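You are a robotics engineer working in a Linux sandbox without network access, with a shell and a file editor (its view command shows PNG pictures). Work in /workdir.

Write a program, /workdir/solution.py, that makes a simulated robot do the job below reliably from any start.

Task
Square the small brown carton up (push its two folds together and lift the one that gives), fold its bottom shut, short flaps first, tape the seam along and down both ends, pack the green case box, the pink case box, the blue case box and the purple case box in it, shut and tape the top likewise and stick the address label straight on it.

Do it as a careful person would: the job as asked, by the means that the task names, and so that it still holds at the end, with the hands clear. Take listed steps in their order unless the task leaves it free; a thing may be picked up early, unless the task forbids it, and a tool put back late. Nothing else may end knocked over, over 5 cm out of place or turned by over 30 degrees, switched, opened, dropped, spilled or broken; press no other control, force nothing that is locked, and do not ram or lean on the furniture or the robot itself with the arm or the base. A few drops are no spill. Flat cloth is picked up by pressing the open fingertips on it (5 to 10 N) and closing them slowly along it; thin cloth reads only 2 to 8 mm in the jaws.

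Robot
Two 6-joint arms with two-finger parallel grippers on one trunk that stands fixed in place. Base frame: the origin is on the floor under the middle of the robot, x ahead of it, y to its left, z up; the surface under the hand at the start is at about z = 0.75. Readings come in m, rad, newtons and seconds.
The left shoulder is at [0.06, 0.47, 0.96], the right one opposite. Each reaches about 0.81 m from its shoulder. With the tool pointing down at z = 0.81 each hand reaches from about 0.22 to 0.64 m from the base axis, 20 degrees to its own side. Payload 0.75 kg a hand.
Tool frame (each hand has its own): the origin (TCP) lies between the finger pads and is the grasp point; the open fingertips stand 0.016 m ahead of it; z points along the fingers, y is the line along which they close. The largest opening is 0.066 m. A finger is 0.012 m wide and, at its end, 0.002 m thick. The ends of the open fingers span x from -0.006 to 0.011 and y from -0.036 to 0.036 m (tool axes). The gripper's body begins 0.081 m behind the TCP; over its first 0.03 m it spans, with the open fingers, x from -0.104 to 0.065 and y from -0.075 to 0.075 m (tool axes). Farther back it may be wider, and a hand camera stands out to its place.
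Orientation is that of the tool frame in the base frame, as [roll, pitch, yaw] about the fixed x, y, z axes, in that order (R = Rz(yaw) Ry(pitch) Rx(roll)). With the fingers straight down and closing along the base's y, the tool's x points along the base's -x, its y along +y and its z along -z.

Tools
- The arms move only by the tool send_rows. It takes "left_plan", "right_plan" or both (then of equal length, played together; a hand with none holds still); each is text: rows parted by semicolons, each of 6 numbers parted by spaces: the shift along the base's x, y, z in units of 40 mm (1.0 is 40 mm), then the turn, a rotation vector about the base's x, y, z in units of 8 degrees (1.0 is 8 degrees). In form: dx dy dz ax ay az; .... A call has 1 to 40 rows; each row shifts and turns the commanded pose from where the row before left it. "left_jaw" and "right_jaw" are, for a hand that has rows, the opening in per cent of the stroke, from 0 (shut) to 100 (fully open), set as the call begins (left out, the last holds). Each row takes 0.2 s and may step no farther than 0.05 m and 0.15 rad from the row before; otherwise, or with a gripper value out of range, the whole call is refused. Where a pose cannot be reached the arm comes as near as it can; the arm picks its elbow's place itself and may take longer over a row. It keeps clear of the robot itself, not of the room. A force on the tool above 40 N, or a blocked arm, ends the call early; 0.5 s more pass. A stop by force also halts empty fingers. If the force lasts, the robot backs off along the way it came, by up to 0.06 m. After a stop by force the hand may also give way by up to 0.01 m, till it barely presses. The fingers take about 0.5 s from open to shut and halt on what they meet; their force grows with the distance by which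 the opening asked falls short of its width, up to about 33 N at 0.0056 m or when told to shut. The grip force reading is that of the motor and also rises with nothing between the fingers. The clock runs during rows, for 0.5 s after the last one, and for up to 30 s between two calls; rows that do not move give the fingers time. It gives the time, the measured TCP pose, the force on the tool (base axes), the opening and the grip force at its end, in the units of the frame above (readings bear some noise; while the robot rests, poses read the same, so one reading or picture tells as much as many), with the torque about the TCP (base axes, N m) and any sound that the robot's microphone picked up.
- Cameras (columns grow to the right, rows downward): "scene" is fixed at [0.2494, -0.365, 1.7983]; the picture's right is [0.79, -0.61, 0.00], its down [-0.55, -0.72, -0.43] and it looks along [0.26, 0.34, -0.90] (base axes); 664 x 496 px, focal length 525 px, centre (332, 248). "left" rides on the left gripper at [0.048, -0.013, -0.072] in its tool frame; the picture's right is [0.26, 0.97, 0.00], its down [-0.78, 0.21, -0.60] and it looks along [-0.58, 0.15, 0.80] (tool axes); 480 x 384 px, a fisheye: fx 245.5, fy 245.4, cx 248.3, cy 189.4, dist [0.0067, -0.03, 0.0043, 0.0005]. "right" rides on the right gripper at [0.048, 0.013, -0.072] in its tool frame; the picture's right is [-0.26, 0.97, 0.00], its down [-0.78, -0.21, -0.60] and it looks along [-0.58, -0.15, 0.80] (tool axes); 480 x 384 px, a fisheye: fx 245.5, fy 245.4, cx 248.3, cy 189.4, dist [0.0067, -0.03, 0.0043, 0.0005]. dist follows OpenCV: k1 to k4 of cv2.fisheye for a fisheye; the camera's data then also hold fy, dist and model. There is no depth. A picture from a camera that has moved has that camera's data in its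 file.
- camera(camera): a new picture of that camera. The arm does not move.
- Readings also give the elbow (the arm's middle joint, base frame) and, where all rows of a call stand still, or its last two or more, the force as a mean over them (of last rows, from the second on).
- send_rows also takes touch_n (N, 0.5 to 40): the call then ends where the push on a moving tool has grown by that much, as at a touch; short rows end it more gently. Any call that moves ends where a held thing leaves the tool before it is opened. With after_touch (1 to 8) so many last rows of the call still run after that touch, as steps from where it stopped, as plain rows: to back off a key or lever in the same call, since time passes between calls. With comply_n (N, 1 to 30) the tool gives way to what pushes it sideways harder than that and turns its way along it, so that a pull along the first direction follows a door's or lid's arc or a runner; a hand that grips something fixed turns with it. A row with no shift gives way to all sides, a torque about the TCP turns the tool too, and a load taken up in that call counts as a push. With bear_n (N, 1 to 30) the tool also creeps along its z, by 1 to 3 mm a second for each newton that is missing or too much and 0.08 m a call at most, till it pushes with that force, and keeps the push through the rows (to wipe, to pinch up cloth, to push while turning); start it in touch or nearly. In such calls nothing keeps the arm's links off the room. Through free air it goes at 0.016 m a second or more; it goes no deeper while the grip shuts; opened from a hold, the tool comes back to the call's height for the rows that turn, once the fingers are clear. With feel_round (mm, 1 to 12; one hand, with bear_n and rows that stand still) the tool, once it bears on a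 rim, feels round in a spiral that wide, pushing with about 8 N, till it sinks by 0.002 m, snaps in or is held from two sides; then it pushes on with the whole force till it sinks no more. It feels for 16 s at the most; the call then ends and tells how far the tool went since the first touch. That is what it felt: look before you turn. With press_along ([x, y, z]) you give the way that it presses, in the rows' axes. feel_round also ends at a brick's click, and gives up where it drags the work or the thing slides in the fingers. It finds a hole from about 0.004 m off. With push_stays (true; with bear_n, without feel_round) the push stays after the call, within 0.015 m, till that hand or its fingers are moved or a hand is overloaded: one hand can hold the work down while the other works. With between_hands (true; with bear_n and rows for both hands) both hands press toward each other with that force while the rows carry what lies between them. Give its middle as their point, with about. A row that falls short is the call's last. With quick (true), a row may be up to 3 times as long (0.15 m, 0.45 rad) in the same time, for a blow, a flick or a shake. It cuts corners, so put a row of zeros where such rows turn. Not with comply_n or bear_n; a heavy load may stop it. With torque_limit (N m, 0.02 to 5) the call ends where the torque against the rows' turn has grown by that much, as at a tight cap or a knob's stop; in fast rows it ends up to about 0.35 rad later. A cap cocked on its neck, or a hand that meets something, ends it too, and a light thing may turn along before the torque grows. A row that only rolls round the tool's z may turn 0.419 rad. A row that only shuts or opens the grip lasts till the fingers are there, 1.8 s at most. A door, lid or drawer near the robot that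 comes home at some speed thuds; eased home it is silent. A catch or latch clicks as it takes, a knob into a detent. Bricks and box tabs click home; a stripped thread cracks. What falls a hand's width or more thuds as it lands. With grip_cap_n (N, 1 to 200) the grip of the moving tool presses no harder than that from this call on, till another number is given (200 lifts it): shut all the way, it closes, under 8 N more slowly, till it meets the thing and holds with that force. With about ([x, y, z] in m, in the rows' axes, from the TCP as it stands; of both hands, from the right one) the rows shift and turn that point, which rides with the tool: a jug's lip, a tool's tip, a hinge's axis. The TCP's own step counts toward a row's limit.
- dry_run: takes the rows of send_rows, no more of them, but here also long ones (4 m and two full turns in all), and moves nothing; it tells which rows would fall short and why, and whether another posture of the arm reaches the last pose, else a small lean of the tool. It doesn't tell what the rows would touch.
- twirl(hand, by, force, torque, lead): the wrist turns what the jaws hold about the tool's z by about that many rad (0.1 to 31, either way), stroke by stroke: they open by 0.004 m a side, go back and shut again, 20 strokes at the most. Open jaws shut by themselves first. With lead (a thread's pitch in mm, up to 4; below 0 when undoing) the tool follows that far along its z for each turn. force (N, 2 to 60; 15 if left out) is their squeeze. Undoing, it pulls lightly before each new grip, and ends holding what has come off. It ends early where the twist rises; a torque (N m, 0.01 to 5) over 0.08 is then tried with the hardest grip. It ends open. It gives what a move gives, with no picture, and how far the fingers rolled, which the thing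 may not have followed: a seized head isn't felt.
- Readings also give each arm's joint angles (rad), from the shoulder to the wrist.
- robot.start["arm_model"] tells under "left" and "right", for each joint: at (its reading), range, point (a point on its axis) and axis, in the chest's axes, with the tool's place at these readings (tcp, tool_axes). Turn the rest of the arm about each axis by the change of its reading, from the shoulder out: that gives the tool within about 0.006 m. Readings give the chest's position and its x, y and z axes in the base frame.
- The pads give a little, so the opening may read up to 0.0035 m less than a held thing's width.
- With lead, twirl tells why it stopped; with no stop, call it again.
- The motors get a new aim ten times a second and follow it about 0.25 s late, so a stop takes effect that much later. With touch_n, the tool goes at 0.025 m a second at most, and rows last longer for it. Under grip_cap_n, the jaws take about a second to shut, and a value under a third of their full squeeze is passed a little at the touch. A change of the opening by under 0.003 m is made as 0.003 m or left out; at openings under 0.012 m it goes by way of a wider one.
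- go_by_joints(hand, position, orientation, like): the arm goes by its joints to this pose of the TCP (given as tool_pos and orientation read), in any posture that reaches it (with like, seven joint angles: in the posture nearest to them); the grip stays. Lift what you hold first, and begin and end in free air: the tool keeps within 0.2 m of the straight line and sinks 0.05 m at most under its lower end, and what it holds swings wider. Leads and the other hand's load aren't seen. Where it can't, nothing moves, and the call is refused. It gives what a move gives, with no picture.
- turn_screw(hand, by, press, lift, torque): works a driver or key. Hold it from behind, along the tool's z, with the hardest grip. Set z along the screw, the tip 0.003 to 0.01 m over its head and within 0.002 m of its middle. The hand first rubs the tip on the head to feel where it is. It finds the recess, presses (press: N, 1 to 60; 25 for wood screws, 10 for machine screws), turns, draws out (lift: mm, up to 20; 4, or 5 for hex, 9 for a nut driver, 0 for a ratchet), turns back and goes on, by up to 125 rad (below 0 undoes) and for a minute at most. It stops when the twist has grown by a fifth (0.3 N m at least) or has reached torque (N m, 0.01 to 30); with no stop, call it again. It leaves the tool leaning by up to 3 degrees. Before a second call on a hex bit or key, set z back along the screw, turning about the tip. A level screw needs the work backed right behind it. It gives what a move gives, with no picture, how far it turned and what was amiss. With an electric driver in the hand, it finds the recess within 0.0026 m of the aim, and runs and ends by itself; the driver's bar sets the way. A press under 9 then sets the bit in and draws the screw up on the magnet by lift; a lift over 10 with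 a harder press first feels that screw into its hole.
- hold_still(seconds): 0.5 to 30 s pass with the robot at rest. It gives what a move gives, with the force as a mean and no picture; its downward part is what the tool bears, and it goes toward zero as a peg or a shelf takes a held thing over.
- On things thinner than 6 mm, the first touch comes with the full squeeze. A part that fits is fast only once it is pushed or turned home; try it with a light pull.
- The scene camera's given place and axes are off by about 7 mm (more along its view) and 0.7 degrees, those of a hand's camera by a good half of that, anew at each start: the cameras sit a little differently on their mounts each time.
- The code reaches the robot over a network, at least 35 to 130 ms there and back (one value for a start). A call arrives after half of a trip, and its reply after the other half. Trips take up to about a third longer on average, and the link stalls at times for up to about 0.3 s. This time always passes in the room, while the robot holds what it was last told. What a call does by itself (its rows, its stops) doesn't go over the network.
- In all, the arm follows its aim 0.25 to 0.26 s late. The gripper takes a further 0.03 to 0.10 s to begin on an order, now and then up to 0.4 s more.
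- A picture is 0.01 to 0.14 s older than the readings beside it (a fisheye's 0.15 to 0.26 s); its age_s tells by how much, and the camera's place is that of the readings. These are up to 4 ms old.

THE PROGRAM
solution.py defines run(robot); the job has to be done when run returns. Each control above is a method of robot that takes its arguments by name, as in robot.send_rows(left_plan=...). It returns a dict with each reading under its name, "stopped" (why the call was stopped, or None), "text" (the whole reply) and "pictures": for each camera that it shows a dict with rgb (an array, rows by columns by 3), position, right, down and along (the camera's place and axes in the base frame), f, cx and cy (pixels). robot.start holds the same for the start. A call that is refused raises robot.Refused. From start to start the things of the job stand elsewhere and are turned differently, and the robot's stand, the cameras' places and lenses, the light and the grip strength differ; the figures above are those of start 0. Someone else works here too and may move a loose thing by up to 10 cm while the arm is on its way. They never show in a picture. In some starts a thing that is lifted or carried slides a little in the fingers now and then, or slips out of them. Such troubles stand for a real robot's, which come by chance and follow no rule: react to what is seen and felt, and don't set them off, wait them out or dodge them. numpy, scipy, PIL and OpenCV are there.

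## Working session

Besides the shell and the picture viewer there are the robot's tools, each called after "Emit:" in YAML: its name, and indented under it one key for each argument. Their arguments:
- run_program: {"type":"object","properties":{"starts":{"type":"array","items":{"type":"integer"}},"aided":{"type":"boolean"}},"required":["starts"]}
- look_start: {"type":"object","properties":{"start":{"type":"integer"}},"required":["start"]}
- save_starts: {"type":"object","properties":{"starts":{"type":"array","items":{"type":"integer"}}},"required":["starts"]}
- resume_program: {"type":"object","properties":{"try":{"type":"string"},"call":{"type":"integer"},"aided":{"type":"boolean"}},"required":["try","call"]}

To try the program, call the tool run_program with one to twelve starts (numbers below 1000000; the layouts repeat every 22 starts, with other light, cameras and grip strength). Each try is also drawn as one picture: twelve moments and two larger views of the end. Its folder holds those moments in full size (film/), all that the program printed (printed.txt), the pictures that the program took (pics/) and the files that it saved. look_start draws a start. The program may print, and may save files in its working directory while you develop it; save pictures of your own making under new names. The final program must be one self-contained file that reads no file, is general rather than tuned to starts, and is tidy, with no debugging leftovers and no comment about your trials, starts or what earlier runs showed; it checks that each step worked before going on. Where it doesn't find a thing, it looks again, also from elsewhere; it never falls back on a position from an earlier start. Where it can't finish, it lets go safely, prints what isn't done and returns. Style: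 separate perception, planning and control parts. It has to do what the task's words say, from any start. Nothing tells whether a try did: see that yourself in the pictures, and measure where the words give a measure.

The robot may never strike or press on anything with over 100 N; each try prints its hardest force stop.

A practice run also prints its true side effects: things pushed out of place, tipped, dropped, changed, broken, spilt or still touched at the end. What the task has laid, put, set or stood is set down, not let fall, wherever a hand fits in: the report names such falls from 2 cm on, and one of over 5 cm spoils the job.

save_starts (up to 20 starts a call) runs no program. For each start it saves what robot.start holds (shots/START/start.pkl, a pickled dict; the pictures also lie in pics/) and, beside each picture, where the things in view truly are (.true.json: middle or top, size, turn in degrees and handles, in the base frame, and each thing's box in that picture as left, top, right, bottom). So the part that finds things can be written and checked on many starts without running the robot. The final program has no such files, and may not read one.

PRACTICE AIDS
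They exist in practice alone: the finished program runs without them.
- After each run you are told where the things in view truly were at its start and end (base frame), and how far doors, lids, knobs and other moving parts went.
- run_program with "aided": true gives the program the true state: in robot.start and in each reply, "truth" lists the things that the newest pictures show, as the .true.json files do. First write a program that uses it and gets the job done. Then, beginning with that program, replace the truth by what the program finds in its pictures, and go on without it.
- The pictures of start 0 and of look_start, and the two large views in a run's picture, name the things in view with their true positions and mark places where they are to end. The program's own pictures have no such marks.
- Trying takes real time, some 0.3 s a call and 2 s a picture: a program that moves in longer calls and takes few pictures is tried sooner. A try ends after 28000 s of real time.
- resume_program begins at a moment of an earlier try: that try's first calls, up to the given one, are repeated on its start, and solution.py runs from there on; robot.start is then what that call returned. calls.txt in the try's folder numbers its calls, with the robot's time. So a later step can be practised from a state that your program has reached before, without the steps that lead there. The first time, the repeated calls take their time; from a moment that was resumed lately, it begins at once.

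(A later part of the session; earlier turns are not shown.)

```bash
cd /workdir && cat final/a_geometry.py final/b_vision.py
```

```text
"""Squares up a flat carton, tapes its bottom, packs four boxes, tapes its top and labels it.

Parts: geometry and the arm's model; perception (edge models fitted to pictures);
planning (hand poses and free ways); control (moves, presses); the steps of the job.
Lengths are in metres, angles in degrees unless they are joint angles or rotation vectors.
"""
import collections
import contextlib
import copy
import functools
import heapq
import itertools
import math
import re

import cv2
import numpy as np
from scipy.linalg import block_diag
from scipy.spatial.distance import cdist
from scipy.spatial.transform import Rotation

# ======================================================================================
# Geometry
# ======================================================================================

X, Y, Z = np.eye(3)
TABLE = 0.75
HANDS = ('left', 'right')
SIDE = {'left': 1, 'right': -1}
OTHER = {'left': 'right', 'right': 'left'}


class Trouble(Exception):
    """A step could not be done."""


def sin(a):
    return math.sin(math.radians(a))


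def cos(a):
    return math.cos(math.radians(a))


def norm(v):
    return float(np.linalg.norm(v))


def unit(v):
    return np.asarray(v, float) / norm(v)


def level(v):
    return unit([v[0], v[1], 0.0])


def heading(v):
    return math.degrees(math.atan2(v[1], v[0]))


def wrap(a, period=360.0):
    return (a + period / 2) % period - period / 2


def rx(a):
    return np.array([[1, 0, 0], [0, cos(a), -sin(a)], [0, sin(a), cos(a)]])


def ry(a):
    return np.array([[cos(a), 0, sin(a)], [0, 1, 0], [-sin(a), 0, cos(a)]])


def rz(a):
    return np.array([[cos(a), -sin(a), 0], [sin(a), cos(a), 0], [0, 0, 1]])


def turn(vector):
    return cv2.Rodrigues(np.asarray(vector, float))[0]


def rotvec(R):
    return Rotation.from_matrix(R).as_rotvec()


def frame(z, y):
    """Axes with the given z, and y as near to the given one as can be."""
    z = unit(z)
    y = unit(y - z * np.dot(y, z))
    return np.column_stack([np.cross(y, z), y, z])


def shifted(pose, by):
    return (pose[0] + by, *pose[1:])


def compose(outer, inner):
    return outer[0] + outer[1] @ inner[0], outer[1] @ inner[1]


def inverse(pose):
    return -pose[1].T @ pose[0], pose[1].T


# ---- The arms: six joints each, the last three meeting in the wrist ---------------------

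UPPER_ARM = np.array([0.06, 0.0, 0.30])
FOREARM = 0.30
WRIST_TO_TCP = 0.20
LINK_TO_TOOL = np.array([[0, 0, 1], [0, 1, 0], [-1, 0, 0.0]])
JOINT_MIN = np.array([-3.054, -1.815, 0.035, -3.054, -1.832, -3.054])
JOINT_MAX = np.array([3.054, 1.221, 3.106, 3.054, 2.199, 3.054])


def shoulder(hand):
    return np.array([0.06, 0.47 * SIDE[hand], 0.96])


def chain(hand, q):
    """The tool's pose, and a point on each joint's axis with that axis."""
    way = -SIDE[hand]
    a = np.degrees(q)
    R1 = rz(way * a[0])
    elbow = shoulder(hand) + R1 @ ry(a[1]) @ UPPER_ARM
    R3 = R1 @ ry(a[1] + a[2] - 90)
    wrist = elbow + R3[:, 0] * FOREARM
    R4 = R3 @ rx(way * a[3])
    R6 = R4 @ ry(a[4]) @ rx(way * a[5])
    points = np.array([shoulder(hand), shoulder(hand), elbow, wrist, wrist, wrist])
    axes = np.array([way * Z, R1[:, 1], R1[:, 1], way * R3[:, 0], R4[:, 1], way * R6[:, 0]])
    return (wrist + R6[:, 0] * WRIST_TO_TCP, R6 @ LINK_TO_TOOL), points, axes


def fk(hand, q):
    return chain(hand, q)[0]


def stretch(hand, pose):
    """How far the wrist is from the shoulder."""
    return norm(pose[0] - WRIST_TO_TCP * pose[1][:, 2] - shoulder(hand))


def ik(hand, pose):
    """All joint angles within range that give the pose, elbow up."""
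    p, R = pose
    way = -SIDE[hand]
    w = p - WRIST_TO_TCP * R[:, 2] - shoulder(hand)
    out, far, upper = math.hypot(w[0], w[1]), norm(w), norm(UPPER_ARM)
    if not 0.05 < far < upper + FOREARM:
        return []
    rise = math.atan2(w[2], out) + math.acos((upper ** 2 + far ** 2 - FOREARM ** 2) / (2 * upper * far))
    q2 = math.pi / 2 - rise - math.atan2(UPPER_ARM[0], UPPER_ARM[2])
    dip = math.atan2(upper * math.sin(rise) - w[2], out - upper * math.cos(rise))
    M = (rz(heading(w)) @ ry(math.degrees(dip))).T @ R @ LINK_TO_TOOL.T
    found = []
    for g in (1, -1):
        q = np.array([way * math.radians(heading(w)), q2, dip + math.pi / 2 - q2,
                      way * math.atan2(g * M[1, 0], -g * M[2, 0]),
                      g * math.acos(np.clip(M[0, 0], -1, 1)),
                      way * math.atan2(g * M[0, 1], g * M[0, 2])])
        if (q >= JOINT_MIN).all() and (q <= JOINT_MAX).all():
            found.append(q)
    return found


# ======================================================================================
# Perception: pictures, and edge models fitted to them
# ======================================================================================

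# Hues as (log red/green, log blue/green) under white light.
HUES = {'card': (0.20, -0.275), 'tape': (0.40, -0.80), 'red': (0.95, -0.06), 'green': (-0.65, -0.39),
        'pink': (0.37, 0.21), 'blue': (-0.36, 0.64), 'purple': (0.40, 0.73)}


def ramp(x, low, high):
    return np.clip((x - low) / (high - low), 0, 1)


class View:
    """A picture with its lens and the camera's pose; `fix` (a turn and a shift) corrects that pose."""

    def __init__(self, picture, pose, white=None):
        self.rgb = np.asarray(picture['rgb'])
        self.given, self.fix = pose, np.zeros(6)
        self.focal = np.array([picture['f'], picture.get('fy', picture['f'])])
        self.middle = np.array([picture['cx'], picture['cy']]) - 0.5
        self.lens = np.array(picture['dist'], float) if picture.get('model') == 'fisheye' else None
        self.colour = cv2.GaussianBlur(self.rgb.astype(np.float32), (0, 0), 0.7) + 4
        self.white, bright = self._white(white)
        self.hue = np.log(self.colour[..., ::2] / self.colour[..., 1:2]) - self.white
        self.light = self.colour.mean(2) / bright
        self.maps = {}

    def _white(self, white):
        """The hue of white (found among the lightest pixels unless it is given), and its brightness."""
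        c = self.colour[::4, ::4].reshape(-1, 3)
        c = c[c.max(1) < 257]
        hue, dimmest = np.log(c[:, ::2] / c[:, 1:2]), c.min(1)
        if white is None:
            white = np.median(hue[dimmest >= np.percentile(dimmest, 94)], 0)
        grey = (np.linalg.norm(hue - white, axis=1) < 0.1) & (dimmest > 0.5 * np.percentile(dimmest, 97))
        return white, np.percentile(c[grey].mean(1), 75) if grey.sum() > 50 else 190.0

    def like(self, stuff):
        """For each pixel, from 0 to 1, how much it looks like that stuff."""
        if stuff not in self.maps:
            grey = 1 - ramp(np.linalg.norm(self.hue, axis=2), 0.16, 0.28)
            if stuff == 'dark':
                m = np.maximum(grey * (1 - ramp(self.light, 0.38, 0.50)), 1 - ramp(self.light, 0.10, 0.16))
            elif stuff == 'slate':
                m = grey * (1 - ramp(self.light, 0.55, 0.72))
            elif stuff == 'white':
                m = grey * ramp(self.light, 0.60, 0.85)
            else:
                size = norm(HUES[stuff])
                a, b = unit(HUES[stuff])
                along = self.hue[..., 0] * a + self.hue[..., 1] * b
                across = np.abs(self.hue[..., 0] * b - self.hue[..., 1] * a) / np.maximum(along, 0.1)
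                least = 0.62 if stuff == 'tape' else 0.45
                m = (ramp(along / size, least, least + 0.25) * (1 - ramp(across, 0.26, 0.42))
                     * ramp(self.light, 0.10, 0.18))
            self.maps[stuff] = m.astype(np.float32)
        return self.maps[stuff]

    def discount(self, mask):
        """Takes those pixels as telling nothing about card."""
        self.maps.update(card=self.like('card') * (1 - mask) + mask / 2, dark=np.maximum(self.like('dark'), mask))

    def pose(self, fix=None):
        fix = self.fix if fix is None else fix
        return self.given[0] + fix[3:], turn(fix[:3]) @ self.given[1]

    def _bend(self, angle):
        k, a2 = self.lens, angle * angle
        return 1 + a2 * (k[0] + a2 * (k[1] + a2 * (k[2] + a2 * k[3])))

    def project(self, points, fix=None):
        place, axes = self.pose(fix)
        P = (np.asarray(points, float) - place) @ axes
        if self.lens is None:
            return P[..., :2] / np.maximum(P[..., 2:], 1e-6) * self.focal + self.middle
        r = np.maximum(np.hypot(P[..., 0], P[..., 1]), 1e-9)
        angle = np.minimum(np.arctan2(r, P[..., 2]), 1.7)
        return P[..., :2] * (angle * self._bend(angle) / r)[..., None] * self.focal + self.middle

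    def rays(self, pixels, fix=None):
        m = (np.asarray(pixels, float) - self.middle) / self.focal
        r = np.maximum(np.hypot(m[..., 0], m[..., 1]), 1e-9)
        angle = np.arctan(r) if self.lens is None else r
        if self.lens is not None:
            for _ in range(8):
                angle = np.minimum(r / self._bend(angle), 1.7)
        d = np.concatenate([m * (np.sin(angle) / r)[..., None], np.cos(angle)[..., None]], -1)
        return d @ self.pose(fix)[1].T

    def on_level(self, pixels, height):
        place, d = self.pose()[0], self.rays(pixels)
        return place + d * ((height - place[2]) / np.minimum(d[..., 2], -1e-3))[..., None]

    def shows(self, pixels, margin=4):
        rows, columns = self.light.shape
        inside = ((pixels > margin) & (pixels < [columns - 1 - margin, rows - 1 - margin])).all(-1)
        if self.lens is None:
            return inside
        return inside & (np.linalg.norm(pixels - self.middle, axis=-1) < 0.98 * self.focal[0])

    @staticmethod
    def read(image, pixels):
        """The image's values at the pixels, between them where need be."""
        flat = np.asarray(pixels, np.float32).reshape(-1, 2)
        grid = np.resize(flat, (len(flat) // 1024 + 1, 1024, 2))
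        values = cv2.remap(image, grid, None, cv2.INTER_LINEAR).reshape((-1,) + image.shape[2:])
        return values[:len(flat)].reshape(np.shape(pixels)[:-1] + image.shape[2:])


class Shape:
    """Flat panels, each a corner and two sides at right angles, with its stuff and thickness."""

    def __init__(self, panels, stuff, thick):
        self.panels, self.stuff, self.thick = np.asarray(panels, float), list(stuff), np.asarray(thick, float)
        normals = np.cross(self.panels[:, 1], self.panels[:, 2])
        self.normals = normals / np.linalg.norm(normals, axis=1, keepdims=True)

    @classmethod
    def joined(cls, shapes):
        return cls(np.concatenate([s.panels for s in shapes]), sum((s.stuff for s in shapes), []),
                   np.concatenate([s.thick for s in shapes]))

    @classmethod
    def block(cls, middle, size, stuff='', axes=np.eye(3)):
        sides = axes.T * np.array(size)[:, None]
        corner = np.array(middle) - sides.sum(0) / 2
        return cls([(corner + sides[k] * end, sides[k - 1], sides[k - 2]) for k in range(3) for end in (0, 1)],
                   [stuff] * 6, [0] * 6)

    @classmethod
    def drum(cls, middle, radius, height, stuff, sides=14):
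        """A cylinder about z, as a prism whose ends are each a fan of strips."""
        panels, half, radius = [], math.pi / sides * radius, radius * 0.993
        for k in range(sides):
            out, round_ = rz(360 * k / sides)[:, :2].T
            corner = np.array(middle) + out * radius - round_ * half - Z * height / 2
            panels.append((corner, 2 * half * round_, height * Z))
            if k < sides / 2:
                panels += [(corner + end * height * Z, 2 * half * round_, -2 * radius * out) for end in (0, 1)]
        return cls(panels, [stuff] * len(panels), [0] * len(panels))

    def placed(self, place, axes):
        panels = self.panels @ axes.T
        panels[:, 0] += place
        return Shape(panels, self.stuff, self.thick)

    def points(self, panel, where):
        p = self.panels[panel]
        return p[:, 0] + p[:, 1] * where[:, :1] + p[:, 2] * where[:, 1:]

    def cast(self, origin, rays):
        """For each ray the distance to the first panel that it meets, and which that is (-1: none)."""
        corner = self.panels[:, 0] - origin
        slope = rays @ self.normals.T
        far = (corner * self.normals).sum(1) / np.where(np.abs(slope) < 1e-9, 1e-9, slope)
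        hit = far > 0
        for side in (self.panels[:, 1], self.panels[:, 2]):
            share = (far * (rays @ side.T) - (corner * side).sum(1)) / (side * side).sum(1)
            hit &= (share >= 0) & (share <= 1)
        far = np.where(hit, far, np.inf)
        return far.min(1), np.where(hit.any(1), far.argmin(1), -1)

    def distance(self, points):
        """How far each point is from the nearest panel."""
        corner, square = self.panels[:, 0], 0.0
        for side in (self.panels[:, 1], self.panels[:, 2]):
            length = np.linalg.norm(side, axis=1)
            along = (points @ side.T - (corner * side).sum(1)) / length
            square = square + (along - np.clip(along, 0, length)) ** 2
        square = square + (points @ self.normals.T - (corner * self.normals).sum(1)) ** 2
        return (np.sqrt(square) - self.thick / 2).min(-1)

    def rims(self, spacing):
        """Points along the panels' edges: panel, place on it, and the edge's direction there."""
        lengths = np.linalg.norm(self.panels[:, 1:], axis=2).ravel()
        counts = np.maximum(1, np.round(lengths / spacing)).astype(int)
        side = np.repeat(np.arange(len(counts)), counts)
        share = (np.arange(len(side)) - np.repeat(np.cumsum(counts) - counts, counts) + 0.5) / counts[side]
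        side, share, end = np.tile(side, 2), np.tile(share, 2), np.repeat([0.0, 1.0], len(side))
        where = np.where(side[:, None] % 2, np.column_stack([end, share]), np.column_stack([share, end]))
        return side // 2, where, self.panels[side // 2, 1 + side % 2] / lengths[side, None]


class Edges:
    """The edges of a shape that a view should show, with the stuff on either side of them."""

    def __init__(self, view, shape, fix, spacing=0.008):
        place = view.pose(fix)[0]
        panel, where, along = shape.rims(spacing)
        points = shape.points(panel, where)
        far = np.linalg.norm(points - place, axis=1)
        keep = np.flatnonzero(view.shows(view.project(points, fix)))
        keep = keep[shape.cast(place, (points[keep] - place) / far[keep, None])[0] > far[keep] - 0.002]
        keep = keep[np.unique(np.round(points[keep] * 2000), axis=0, return_index=True)[1]]
        panel, where, points = panel[keep], where[keep], points[keep]
        pixels = view.project(points, fix)
        tangent = view.project(points + 0.001 * along[keep], fix) - pixels
        across = tangent[:, ::-1] * [1, -1] / np.maximum(np.linalg.norm(tangent, axis=1, keepdims=True), 1e-9)
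        rays = [view.rays(pixels + s * across, fix) for s in (-0.7, 0.7)]
        (far_a, a), (far_b, b) = [shape.cast(place, r) for r in rays]
        stuff = np.array(shape.stuff + [''])
        bent = np.abs((shape.normals[a] * shape.normals[b]).sum(1)) < 0.85
        apart = np.abs(np.minimum(far_a, 9) - np.minimum(far_b, 9)) > 0.015
        differ = stuff[a] != stuff[b]
        broad = [stuff[shape.cast(place, view.rays(pixels + s * across, fix))[1]] == stuff[side] for s, side in ((-3, a), (3, b))]
        keep = (differ | ((a != b) & (bent | apart))) & broad[0] & broad[1]
        outward = (rays[1] - rays[0]) * ((b < 0) * 1.0 - (a < 0))[:, None]
        lift = np.sign((outward * shape.normals[panel]).sum(1)) * shape.thick[panel] / 2
        self.view, self.panel, self.where, self.across = view, panel[keep], where[keep], across[keep]
        self.lift, self.sides, self.outline = lift[keep], (stuff[a][keep], stuff[b][keep]), differ[keep]

    def points(self, shape, first=0, chosen=slice(None)):
        """The edge points on that shape, whose panels are counted from `first` on."""
        panel = self.panel[chosen] - first
        return shape.points(panel, self.where[chosen]) + shape.normals[panel] * self.lift[chosen, None]

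    def search(self, pixels, reach):
        """Across each edge: how far off the picture's edge is, how clear it is, and whether an arm hides it."""
        view, steps = self.view, np.arange(-reach - 3, reach + 4)
        spots = pixels[:, None] + steps[None, :, None] * self.across[:, None]
        colour = np.log(view.read(view.colour, spots) + 10)
        change = np.linalg.norm(colour[:, 4:-2] - colour[:, 2:-4], axis=2)
        before, after = slice(1, -5), slice(5, -1)
        agrees = np.zeros(change.shape)
        for stuff in (set(self.sides[0]) | set(self.sides[1])) - {''}:
            like = view.read(view.like(stuff), spots)
            a, b = (self.sides[0] == stuff)[:, None], (self.sides[1] == stuff)[:, None]
            step = (like[:, before] - like[:, after]) * (a * 1.0 - b)
            agrees = np.maximum(agrees, np.where(a & b, like[:, before] * like[:, after], step))
        dark = view.read(view.like('dark'), spots)
        a, b = [~np.isin(side, ('dark', 'slate'))[:, None] for side in self.sides]
        hidden = np.maximum(dark[:, before] * a, dark[:, after] * b)
        score = agrees * (1 - hidden) * change / (change + 0.15) * np.exp(-0.4 * (steps[3:-3] / reach) ** 2)
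        row, best = np.arange(len(score)), score.argmax(1)
        for _ in range(3):
            best = np.clip(best, 1, score.shape[1] - 2)
            left, peak, right = [change[row, best + k] for k in (-1, 0, 1)]
            off = best - reach + np.clip(0.5 * (right - left) / np.maximum(2 * peak - left - right, 1e-6), -0.6, 0.6)
            best = best + np.argmax([left, peak, right], 0) - 1
        return off, ramp(score.max(1), 0.12, 0.35), hidden[:, reach] > 0.5


class Fit:
    """The numbers of some models and a view's fix, fitted to the edges in that view.

    `models` maps names to (build, numbers, indices of the free numbers). The unknowns are the fix and then each
    model's free numbers; `mean` and `covariance` tell what is known of them before, and `state` starts there."""

    def __init__(self, view, models, mean, covariance, reaches, start=None):
        self.view, self.models, self.mean, self.prior = view, models, mean, np.linalg.inv(covariance)
        self.state, self.nudge = (mean if start is None else start).copy(), 0.02 * np.sqrt(np.diag(covariance))
        ends = 6 + np.cumsum([len(free) for _, _, free in models.values()])
        self.slots = {name: np.arange(end - len(models[name][2]), end) for name, end in zip(models, ends)}
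        self.covariance, self.agreed, self.shown = covariance, dict.fromkeys(models, 0), dict.fromkeys(models, 0)
        self.merit = 0
        for reach in reaches:
            self._improve(reach)

    def numbers(self, name, state=None):
        _, numbers, free = self.models[name]
        numbers = np.array(numbers, float)
        numbers[free] = (self.state if state is None else state)[self.slots[name]]
        return numbers

    def match(self, name):
        """The share of the thing's outline, as far as no arm hides it, that lies on an edge in the picture."""
        return self.agreed[name] / max(1, self.shown[name])

    def _improve(self, reach):
        view, fix = self.view, self.state[:6]
        shapes = {name: build(self.numbers(name)) for name, (build, _, _) in self.models.items()}
        whole = Shape.joined(list(shapes.values()))
        edges = Edges(view, whole, fix)
        if not len(edges.panel):
            return
        points = edges.points(whole)
        pixels = view.project(points, fix)
        off, clear, hidden = edges.search(pixels, reach)
        slope, nudges, own, first = np.zeros((len(off), len(self.state))), np.diag(self.nudge), {}, 0
        for j in range(6):
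            slope[:, j] = ((view.project(points, fix + nudges[j, :6]) - pixels) * edges.across).sum(1)
        for name, shape in shapes.items():
            mine = own[name] = (edges.panel >= first) & (edges.panel < first + len(shape.panels))
            for j in self.slots[name] if mine.any() else ():
                moved = edges.points(self.models[name][0](self.numbers(name, self.state + nudges[j])), first, mine)
                slope[mine, j] = ((view.project(moved, fix) - pixels[mine]) * edges.across[mine]).sum(1)
            first += len(shape.panels)
        slope /= self.nudge
        step, left = np.zeros(len(self.state)), off
        for width in np.array([0.6, 0.4, 0.28, 0.2, 0.2]) * max(reach, 4):
            weight = clear * np.where(edges.outline, 1, 0.35) / (1 + (left / width) ** 2) ** 2 / max(1.5, width) ** 2
            self.covariance = np.linalg.inv(slope.T @ (slope * weight[:, None]) + self.prior)
            step = self.covariance @ (slope.T @ (weight * off) + self.prior @ (self.mean - self.state))
            left = off - slope @ step
        self.state += step
        good = (np.abs(left) < 1.6) & (clear > 0.3)
        for name, mine in own.items():
            self.agreed[name] = int((good & mine & edges.outline).sum())
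            self.shown[name] = int(((good | ~hidden) & mine & edges.outline).sum())
        self.merit = good.sum() - (~good & ~hidden) @ np.where(edges.outline, 5, 3)


def patches(view, stuff, height, radius, count, core=None):
    """The places on a level over the work table where that stuff makes a patch, maybe round a core of another."""
    cell = 0.005
    grid = np.stack(np.broadcast_arrays(*np.ix_(np.arange(0.1, 0.9, cell), np.arange(-0.9, 0.7, cell)), height), -1)
    pixels = view.project(grid)
    usable = view.shows(pixels) & (grid[..., 0] > 0.25)

    def spread(what, share):
        return cv2.GaussianBlur(view.read(view.like(what), pixels) * usable, (0, 0), share * radius / cell)

    score = spread(stuff, 0.55) - spread(stuff, 1.3)
    score *= (spread(core, 0.2) if core else 1) * (np.abs(grid[..., 0] - 0.53) < 0.25)
    found = []
    while len(found) < count and score.max() > 0.02:
        found.append(grid.reshape(-1, 3)[score.argmax()])
        score[np.linalg.norm(grid - found[-1], axis=2) < radius] = 0
    return found


def table_rim(view):
    """The pixels of the wooden rim along the table's front, which has the card's hue."""
    xs, ys, tried = np.arange(0.15, 0.40, 0.002), np.arange(-0.7, 0.5, 0.01), []
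    for slope in np.arange(-0.04, 0.041, 0.005):
        pixels = view.project(np.stack(np.broadcast_arrays(xs[:, None] + slope * ys, ys, TABLE), -1))
        usable = view.shows(pixels) * (1 - view.read(view.like('dark'), pixels))
        share = (view.read(view.like('card'), pixels) * usable).sum(1) / np.maximum(usable.sum(1), 25)
        rise = share[4:] - share[:-4]
        outer = rise[:-25].argmax()
        inner = outer + 5 + rise[outer + 5:outer + 25].argmin()
        tried.append((rise[outer] - rise[inner], slope, xs[outer + 2], xs[inner + 2]))
    _, slope, outer, inner = max(tried)
    x, y, _ = view.on_level(np.indices(view.light.shape)[::-1].transpose(1, 2, 0), TABLE).transpose(2, 0, 1)
    return cv2.dilate(((x - slope * y > outer) & (x - slope * y < inner)).astype(np.float32), np.ones((3, 3)))


def slide_to_fit(view, shape, middle, shift, swing):
    """The level shift and the turn about `middle` that lay the shape's outline best on the picture."""
    edges, stuff = Edges(view, shape, view.fix, 0.014), shape.stuff[0]
    way = ((edges.sides[0] == stuff) & (edges.sides[1] == '')) * 1.0 - ((edges.sides[1] == stuff) & (edges.sides[0] == ''))
    if np.count_nonzero(way) < 6:
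        return np.zeros(3)
    points = edges.points(shape)[way != 0]
    distance = norm(middle - view.pose()[0])
    step = min(0.008, max(0.03 * distance, shift / 12))
    blur = 0.6 * step * view.focal[0] / distance
    image = cv2.GaussianBlur(view.like(stuff), (0, 0), blur)
    pixels, far = view.project(points), np.linalg.norm(points - view.pose()[0], axis=1, keepdims=True)
    out = (view.rays(pixels + 1.2 * blur * (edges.across * way[:, None])[way != 0]) - view.rays(pixels)) * far
    line = np.arange(-round(shift / step), round(shift / step) + 1) * step
    shifts = np.array([(a, b, 0) for a in line for b in line if math.hypot(a, b) <= shift + step / 2])
    turns = round(math.radians(swing) * np.linalg.norm((points - middle)[:, :2], axis=1).max() / step / 1.4)
    best, result = -1.0, np.zeros(3)
    for angle in np.arange(-turns, turns + 1) * swing / max(turns, 1):
        inner, outer = [view.read(image, view.project(middle + (points - middle + s * out) @ rz(angle).T + shifts[:, None]))
                        for s in (-1, 1)]
        score = (inner - outer).mean(1) - 0.15 * np.linalg.norm(shifts, axis=1)
        if score.max() > best:
            best, result = score.max(), np.array([*shifts[score.argmax()][:2], angle])
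    return result
```

```bash
cd /workdir && cat final/c_things.py
```

```text
# ---- The things of the job; the numbers of each begin with x, y, height and yaw ----------

CARD = 0.0035
HALF_LENGTH, HALF_WIDTH = 0.120, 0.085
LONG_RIM, SHORT_RIM = 0.0505, 0.047
FLAP = 0.085
TOP, END = LONG_RIM + CARD, HALF_LENGTH + CARD
LEFT, NEAR, RIGHT, FAR = range(4)
CARTON_NUMBERS = {'place': [0, 1], 'lift': 2, 'yaw': 3, 'roll': 4, 'shear': 5, 'upper': [6, 7, 8, 9],
                  'short': [6, 8], 'long': [7, 9], 'lower': [10, 11, 12, 13]}
FLAT_CARTON = [0, 0, 0, 0, -90, -88] + [0] * 8
FOLDS = ((0, 0, 0), (40, 0, 0), (78, 0, 0), (87, 20, 0), (87, 45, 0), (87, 54, 25), (88, 54, 54), (90, 90, 90))
BOX = np.array([0.100, 0.054, 0.038])
COLOURS = ('green', 'pink', 'blue', 'purple')
LABEL = np.array([0.114, 0.076])
LABEL_ON_FEEDER = np.array([-0.026, 0.0, 0.0752])


class Carton:
    """The carton, from x, y, lift, yaw, roll, shear and the angles of its four upper and four lower flaps.

    At roll 0 it stands on an end, its long way along the yawed y axis. At roll -90 it lies on a long wall with
    the 'upper' flaps toward the robot. Shear is 0 when it is square and -88 when it is flat. A flap is at 0 in
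    line with its wall and at 90 when shut. The lowest point is `lift` above the table."""

    def __init__(self, numbers):
        self.numbers = np.array(numbers, float)
        x, y, lift, self.yaw, self.roll, self.shear = self.numbers[:6]
        self.upper, self.lower = self.numbers[6:10], self.numbers[10:]
        self.along, self.near, self.up = (rz(self.yaw) @ ry(self.roll) @ np.column_stack([Y, -X, Z])).T
        side, end = self.along, self.near * cos(self.shear) - self.along * sin(self.shear)
        end_out = self.along * cos(self.shear) + self.near * sin(self.shear)
        walls = np.array([side * HALF_LENGTH, end * HALF_WIDTH, -side * HALF_LENGTH, -end * HALF_WIDTH])
        out, halves = np.array([end_out, self.near, -end_out, -self.near]), np.roll(walls, -1, 0)
        rims = np.array([[SHORT_RIM], [LONG_RIM]] * 2) * self.up
        panels = [np.stack([walls - halves - rims + out * CARD / 2, 2 * halves, 2 * rims], 1)]
        halves = halves * (1 - 0.003 / np.linalg.norm(halves, axis=1, keepdims=True))
        for way, angles in ((1, self.upper), (-1, self.lower)):
            c, s = np.cos(np.radians(angles))[:, None], np.sin(np.radians(angles))[:, None]
            corner = walls - halves + way * rims + (out * c + way * self.up * s) * CARD / 2
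            panels.append(np.stack([corner, 2 * halves, FLAP * (way * self.up * c - out * s)], 1))
        shape = Shape(np.concatenate(panels), ['card'] * 12, [CARD] * 12)
        heights = shape.panels[:, :, 2]
        lowest = (heights[:, 0] + np.minimum(heights[:, 1:], 0).sum(1) - np.abs(shape.normals[:, 2]) * CARD / 2).min()
        self.middle = np.array([x, y, TABLE + lift - lowest])
        self.shape = shape.placed(self.middle, np.eye(3))
        self.hinges, self.out = self.middle + walls + rims, out

    @property
    def is_flat(self):
        return self.shear < -80

    def at(self, along, near, up):
        return self.middle + self.along * along + self.near * near + self.up * up

    def on_flap(self, flap, angle, radius, gap=0.0):
        """The point over the middle of an upper flap's outer face, were it at that angle, and the face's normal."""
        normal = self.out[flap] * cos(angle) + self.up * sin(angle)
        return self.hinges[flap] + radius * (self.up * cos(angle) - self.out[flap] * sin(angle)) + (CARD + gap) * normal, normal

    def but(self, **changes):
        """The same carton with some of its numbers changed."""
        numbers = self.numbers.copy()
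        for name, value in changes.items():
            numbers[CARTON_NUMBERS[name]] = value
        return Carton(numbers)

    def turned_over(self):
        return self.but(roll=0, shear=-self.shear, upper=self.lower[[0, 3, 2, 1]], lower=self.upper[[0, 3, 2, 1]])

    def after_mishap(self):
        """This state, and the others in which a step that went wrong may have left it."""
        states = [self]
        if self.numbers[6:].max() < 20:
            states += [self.but(roll=-90, shear=shear) for shear in (-88, -70, -50, -25, 0)] + [self.but(roll=0, shear=0)]
        for shut in (self, self.turned_over()):
            if shut.upper.min() > 85 and shut.lower.max() < 20:
                states += [shut.but(roll=roll) for roll in (0, -90, 90)] + [shut.turned_over()]
        if not self.roll:
            states += [self.but(upper=(short, near, short, far)) for short, near, far in FOLDS]
        return states


def carton_doubt(**doubts):
    doubt = np.zeros(14)
    for name, value in doubts.items():
        doubt[CARTON_NUMBERS[name]] = value
    return doubt


def carton_shape(numbers):
    return Carton(numbers).shape


def rigid_pose(numbers):
    """The pose of a rigid thing, from x, y, z, yaw, pitch and roll."""
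    return np.array(numbers[:3]), rz(numbers[3]) @ ry(numbers[4]) @ rx(numbers[5])


def rigid_numbers(pose):
    return np.r_[pose[0], Rotation.from_matrix(pose[1]).as_euler('ZYX', degrees=True)]


def rigid(shape):
    return lambda numbers: shape.placed(*rigid_pose(numbers))


def box_size(width):
    """A box's frame has x along its length; its seventh number is its width, which tells what side it lies on."""
    return np.array([BOX[0], width, BOX[1] + BOX[2] - width])


def box_shape(colour, numbers):
    return Shape.block((0, 0, 0), box_size(numbers[6]), colour).placed(*rigid_pose(numbers))


def resting_box(x, y, yaw, width, pitch=0):
    """The numbers of a box on the table; at pitch 90 it stands on end."""
    return np.array([x, y, TABLE + box_size(width)[0 if pitch else 2] / 2, yaw, pitch, 0, width])


# The tape gun's frame has its origin in the roller; the handle lies along -x, and the tape runs under -y.
GUN_ROLL = np.array([-0.105, 0.0595, 0.0])
GUN_HANDLE = np.array([-0.230, 0.034, 0.0])
GUN_HEIGHT = TABLE + 0.029
GUN = Shape.joined([Shape.drum(GUN_ROLL, 0.054, 0.048, 'tape', 18), Shape.drum(GUN_ROLL, 0.038, 0.050, 'red'),
                    Shape.block(GUN_HANDLE, (0.127, 0.019, 0.029), 'red'), Shape.drum((0, 0, 0), 0.0115, 0.052, 'dark', 8)])
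LABEL_SHAPE = Shape([([*-LABEL / 2, 0], LABEL[0] * X, LABEL[1] * Y)], ['white'], [0])
FEEDER = Shape.joined([Shape.block((0.0045, 0, 0.0368), (0.107, 0.118, 0.0736), 'slate'),
                       LABEL_SHAPE.placed(LABEL_ON_FEEDER, np.eye(3))])
BUILD = {'carton': carton_shape, 'gun': rigid(GUN), 'feeder': rigid(FEEDER),
         **{colour: functools.partial(box_shape, colour) for colour in COLOURS}}


def fit_held(view, shape, pose, pivot, doubt, backdrop=None):
    """The pose of a held thing as a hand's camera shows it, or None. It may have shifted and turned about the
    pivot as far as `doubt` tells (both in its own frame); most of all it may have swung about its y.
    A backdrop is a shape whose place is known, against which the view is set right."""
    def moved(numbers):
        axes = turn(np.radians(numbers[3:]))
        return pose[0] + pose[1] @ (pivot + numbers[:3] - axes @ pivot), pose[1] @ axes

    models = {'held': (lambda numbers: shape.placed(*moved(numbers)), np.zeros(6), np.arange(6))}
    if backdrop is not None:
        models['backdrop'] = (lambda _: backdrop, [], np.arange(0))
    covariance = np.diag(np.r_[PICTURE_DOUBT[view.camera] * (0.33 if backdrop is None else 1.5), doubt] ** 2)
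    reaches = (26, 18, 12, 8, 5, 4) if backdrop is None else (12, 8, 5, 3, 3)
    fits = [Fit(view, models, np.zeros(12), covariance, reaches, np.r_[np.zeros(9), Y * swing * doubt[4]]) for swing in (0, -1, 1)]
    best = max(fits, key=lambda fit: fit.match('held') * fit.agreed['held'])
    return moved(best.numbers('held')) if best.agreed['held'] >= 12 and best.match('held') > 0.2 else None


def label_pose(feeder):
    return compose(rigid_pose(feeder), (LABEL_ON_FEEDER, np.eye(3)))


def label_on_feeder(view, feeder):
    """Tells whether the view shows the label on the feeder's dark top."""
    place, axes = label_pose(feeder)
    spots = [(x, y, 0) for x in np.linspace(0, 0.045, 10) for y in np.linspace(-0.03, 0.03, 13)]
    return view.read(view.like('white'), view.project(place + np.array(spots) @ axes.T)).mean() > 0.3


def tape_on(view, carton, face):
    """How much tape the view shows on the carton's top or on an end wall (LEFT, RIGHT): the share of the seam that
    it covers, or how far it reaches down. None if the place is hidden. Tape is what differs from the card beside it."""
    if face == 'top':
        line = np.array([carton.at(along, 0, TOP) for along in np.arange(-0.11, 0.111, 0.004)])
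        normal = carton.up
    else:
        normal, depths = carton.out[face], np.arange(0.010, 0.085, 0.002)
        line = carton.hinges[face] + normal * CARD + carton.up * (TOP - SHORT_RIM - depths[:, None])
    across = np.array([-0.044, -0.036, 0.036, 0.044, *np.linspace(-0.017, 0.017, 8)])[:, None] * carton.near
    pixels = view.project(line[:, None] + across)
    usable = (view.shows(pixels) & (view.read(view.like('dark'), pixels) < 0.5)).all(1)
    usable &= view.read(view.like('card'), pixels[:, :4]).mean(1) > 0.4
    if unit(view.pose()[0] - line.mean(0)) @ normal < 0.25 or usable.mean() < 0.7:
        return None
    hue, light = view.read(view.hue, pixels[usable]), view.read(view.light, pixels[usable])
    contrast = (np.linalg.norm(hue[:, 4:].mean(1) - hue[:, :4].mean(1), axis=1)
                + np.maximum(0, np.log(light[:, 4:].mean(1) / light[:, :4].max(1))))
    if face == 'top':
        return (contrast > 0.15).mean()
    bare = contrast < max(0.13, 0.45 * np.median(contrast[:8]))
    return np.r_[0, depths[usable]][np.r_[bare[:-1] & bare[1:], bare[-1], True].argmax()]


# ---- What is known -----------------------------------------------------------------------

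# A wall stands to the right, no nearer than this, and at least so far beyond the tape gun.
NEAREST_WALL, WALL_BEYOND_GUN = -0.61, 0.18
JOINT_DOUBT = np.radians([1.2, 0.7, 0.9, 3.0, 2.0, 3.0])
JOINT_DRIFT = math.radians(0.05)
MOUNT_DOUBT = np.r_[np.radians([0.45] * 3), [0.004] * 3]
SCENE_DOUBT = np.r_[np.radians([0.7] * 3), [0.009] * 3]
PICTURE_DOUBT = {'left': np.r_[np.radians([0.3] * 3), [0.0015] * 3], 'scene': np.r_[np.radians([0.03] * 3), [0.0005] * 3]}
PICTURE_DOUBT['right'] = PICTURE_DOUBT['left']
HEAD_START = 80


class World:
    """One estimate, as a Kalman filter, of the joints' offsets, the cameras' mounts and the things' numbers."""

    def __init__(self):
        self.mean, self.covariance = np.zeros(0), np.zeros((0, 0))
        self.slots, self.things, self.whites, self.rim, self.fallen, self.wall = {}, {}, {}, None, set(), NEAREST_WALL
        self._add('scene', np.zeros(6), SCENE_DOUBT)
        for hand in HANDS:
            self._add(hand, np.zeros(12), np.r_[JOINT_DOUBT, MOUNT_DOUBT])

    def _add(self, name, values, doubt):
        self.slots[name] = len(self.mean) + np.arange(len(values))
        self.mean = np.r_[self.mean, values]
        self.covariance = block_diag(self.covariance, np.diag(np.square(doubt)))

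    def forget(self, name):
        if self.things.pop(name, None):
            kept = np.delete(np.arange(len(self.mean)), self.slots.pop(name))
            self.mean, self.covariance = self.mean[kept], self.covariance[np.ix_(kept, kept)]
            self.slots = {other: np.searchsorted(kept, slot) for other, slot in self.slots.items()}

    def expect(self, name, numbers, doubt):
        """Sets a thing's numbers anew, each with how far it may be off (0: not at all)."""
        self.forget(name)
        free = np.flatnonzero(doubt)
        self.things[name] = (np.array(numbers, float), free)
        self._add(name, np.array(numbers, float)[free], np.array(doubt, float)[free])

    def __contains__(self, name):
        return name in self.things

    def __getitem__(self, name):
        numbers, free = self.things[name]
        numbers = numbers.copy()
        numbers[free] = self.mean[self.slots[name]]
        return numbers

    def doubt(self, name):
        numbers, free = self.things[name]
        doubt = np.zeros(len(numbers))
        doubt[free] = np.sqrt(np.diag(self.covariance)[self.slots[name]])
        return doubt

    def shape(self, name):
        return BUILD[name](self[name])

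    def offsets(self, hand):
        """What has to be added to an arm's joint readings."""
        return self.mean[self.slots[hand][:6]]

    def unsure(self, hand):
        """The greatest doubt, in degrees, that is left about an arm's offsets."""
        return math.degrees(math.sqrt(np.diag(self.covariance)[self.slots[hand][:6]].max()))

    def view(self, camera, picture, joints=None):
        """The picture at the camera's estimated pose. Its `lever` tells how that pose hangs on the estimate."""
        u, _, vt = np.linalg.svd(np.column_stack([picture['right'], picture['down'], picture['along']]))
        place, axes, own = np.array(picture['position'], float), u @ vt, self.mean[self.slots[camera]]
        if camera == 'scene':
            place, axes, lever = place + own[3:], turn(own[:3]) @ axes, np.eye(6)
        else:
            read_at, read_axes = fk(camera, joints)
            (at, tool), points, joint_axes = chain(camera, joints + own[:6])
            place = at + tool @ (read_axes.T @ (place - read_at) + own[9:])
            axes = tool @ turn(own[6:9]) @ read_axes.T @ axes
            lever = np.hstack([np.vstack([joint_axes.T, np.cross(joint_axes, place - points).T]), block_diag(tool, tool)])
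        view = View(picture, (place, axes), self.whites.get(camera))
        view.camera, view.lever = camera, lever
        self.whites[camera] = view.white
        if camera == 'scene':
            self.rim = table_rim(view) if self.rim is None else self.rim
            view.discount(self.rim)
        return view

    def _fit(self, view, names, reaches=None, start=None):
        """A fit of those things to the view; also how its unknowns hang on the estimate, and their covariance."""
        link = np.zeros((6, len(self.mean)))
        link[:, self.slots[view.camera]] = view.lever
        slots = np.concatenate([self.slots[name] for name in names])
        link = np.vstack([link, np.eye(len(self.mean))[slots]])
        covariance = link @ self.covariance @ link.T
        covariance[:6, :6] += np.diag(PICTURE_DOUBT[view.camera] ** 2)
        if reaches is None:
            unsure = view.focal[0] * math.sqrt(np.trace(covariance[:3, :3])) > 6 or max(self.doubt(n)[4:].max() for n in names) > 3.5
            reaches = ((24, 16) if unsure else ()) + (12, 8, 5, 3, 3)
        mean = np.r_[np.zeros(6), self.mean[slots]]
        models = {name: (BUILD[name], self[name], self.things[name][1]) for name in names}
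        state = np.concatenate([view.fix] + [(start or {}).get(n, self[n])[self.things[n][1]] for n in names])
        return Fit(view, models, mean, covariance, reaches, state), link, covariance

    def _take(self, fit, link, before):
        gain = self.covariance @ link.T @ np.linalg.inv(before)
        self.mean = self.mean + gain @ (fit.state - fit.mean)
        self.covariance = self.covariance - gain @ (before - fit.covariance) @ gain.T

    def _slid(self, view, name):
        """The thing's numbers, with its place and yaw searched for as widely as they are in doubt."""
        numbers, doubt, shape = self[name], self.doubt(name), self.shape(name)
        middle = np.r_[numbers[:2], shape.panels[:, 0, 2].mean()]
        if doubt[:2].max() > min(0.007, 0.025 * norm(middle - view.pose()[0])):
            numbers[[0, 1, 3]] += slide_to_fit(view, shape, middle, 2.5 * doubt[:2].max(), min(90, 2.5 * doubt[3]))
        return numbers

    def learn(self, view):
        """Takes in a view. Gives for each thing True (seen), False (not where it should be) or None (hidden)."""
        verdict, names = {}, list(self.things)
        if view.camera in HANDS:
            self.covariance[self.slots[view.camera][:6], self.slots[view.camera][:6]] += JOINT_DRIFT ** 2
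        start = {name: self._slid(view, name) for name in names}
        while names:
            fit, link, before = self._fit(view, names, start=start)
            doubtful = [name for name in names if fit.match(name) < 0.5 and fit.shown[name]]
            if not doubtful:
                verdict.update({name: fit.agreed[name] >= 14 or None for name in names})
                self._take(fit, link, before)
                view.fix = fit.state[:6].copy()
                break
            if max(fit.agreed[name] * (name not in doubtful) for name in names) < 40:
                doubtful = [min(doubtful, key=fit.match)]
            verdict.update({name: False if fit.shown[name] >= 20 else None for name in doubtful})
            names = [name for name in names if name not in doubtful]
        return verdict

    def best_guess(self, view, name, guesses, doubt):
        """Fits each guess at a thing's numbers to the view; gives the best numbers, or None if none will do."""
        trial, best, numbers = copy.deepcopy(self), 0.0, None
        for guess in guesses:
            trial.expect(name, guess, doubt)
            fit = trial._fit(view, [name], (10, 6, 4, 3), {name: trial._slid(view, name)})[0]
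            score = fit.match(name) ** 3 * fit.agreed[name]
            if score > best and fit.match(name) > 0.65 and fit.agreed[name] >= 20:
                best, numbers = score, fit.numbers(name)
        return numbers

    def recognise(self, views, states, spread):
        """Fits each state of the carton to the views, letting its place be off by about `spread`. Gives the best
        one's index, and the carton as it was fitted. The first state is taken to be the likeliest."""
        merits, fitted = np.r_[HEAD_START, np.zeros(len(states) - 1)], []
        for k, state in enumerate(states):
            trial, lying = copy.deepcopy(self), bool(state.roll)
            trial.expect('carton', state.numbers, carton_doubt(place=spread, yaw=400 * spread, shear=3 + 5 * lying, upper=8 * (not lying)))
            for view in views:
                fit, link, before = trial._fit(view, ['carton'], start={'carton': trial._slid(view, 'carton')})
                trial._take(fit, link, before)
                merits[k] += fit.merit
            fitted.append(Carton(trial['carton']))
        return merits.argmax(), fitted[merits.argmax()]

    def find(self, view, name):
        """Looks all over a view for a thing that lies on the table. Tells whether it was found."""
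        if name == 'carton':
            last = Carton(self[name] if name in self else FLAT_CARTON)
            doubt = np.maximum(carton_doubt(place=0.04, yaw=14), self.doubt(name) if name in self else 0)
            guesses = [last.but(place=at[:2], yaw=last.yaw + swing).numbers for swing in (0, -50, 50)
                       for at in patches(view, 'card', last.middle[2], 0.20, 1)]
        elif name == 'gun':
            doubt = [0.007, 0.007, 0, 10, 0, 0]
            guesses = [[*(at - rz(yaw) @ GUN_ROLL)[:2], GUN_HEIGHT, yaw, 0, 0] for yaw in range(0, 360, 20)
                       for at in patches(view, 'tape', TABLE + 0.05, 0.08, 1, 'red')]
        elif name == 'feeder':
            doubt = [0.018, 0.018, 0, 10, 0, 0]
            guesses = [[*at[:2], TABLE, yaw, 0, 0] for at in patches(view, 'slate', TABLE + 0.07, 0.10, 5, 'white')
                       for yaw in (-20, 20)]
        else:
            doubt = [0.016, 0.016, 0, 40, 0, 0]
            guesses = [resting_box(*at[:2], 0, BOX[1]) for at in patches(view, name, TABLE + 0.035, 0.06, 3, 'white')]
            if name in self.fallen:
                doubt[2] = 0.005
                guesses += [resting_box(*at[:2], *side) for side in ((0, BOX[1], 0), (0, BOX[2], 0), (180, BOX[1], 90))
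                            for at in patches(view, name, resting_box(0, 0, *side)[2], 0.06, 2)]
        numbers = self.best_guess(view, name, guesses, doubt)
        if numbers is not None:
            self.expect(name, numbers, doubt)
        return numbers is not None
```

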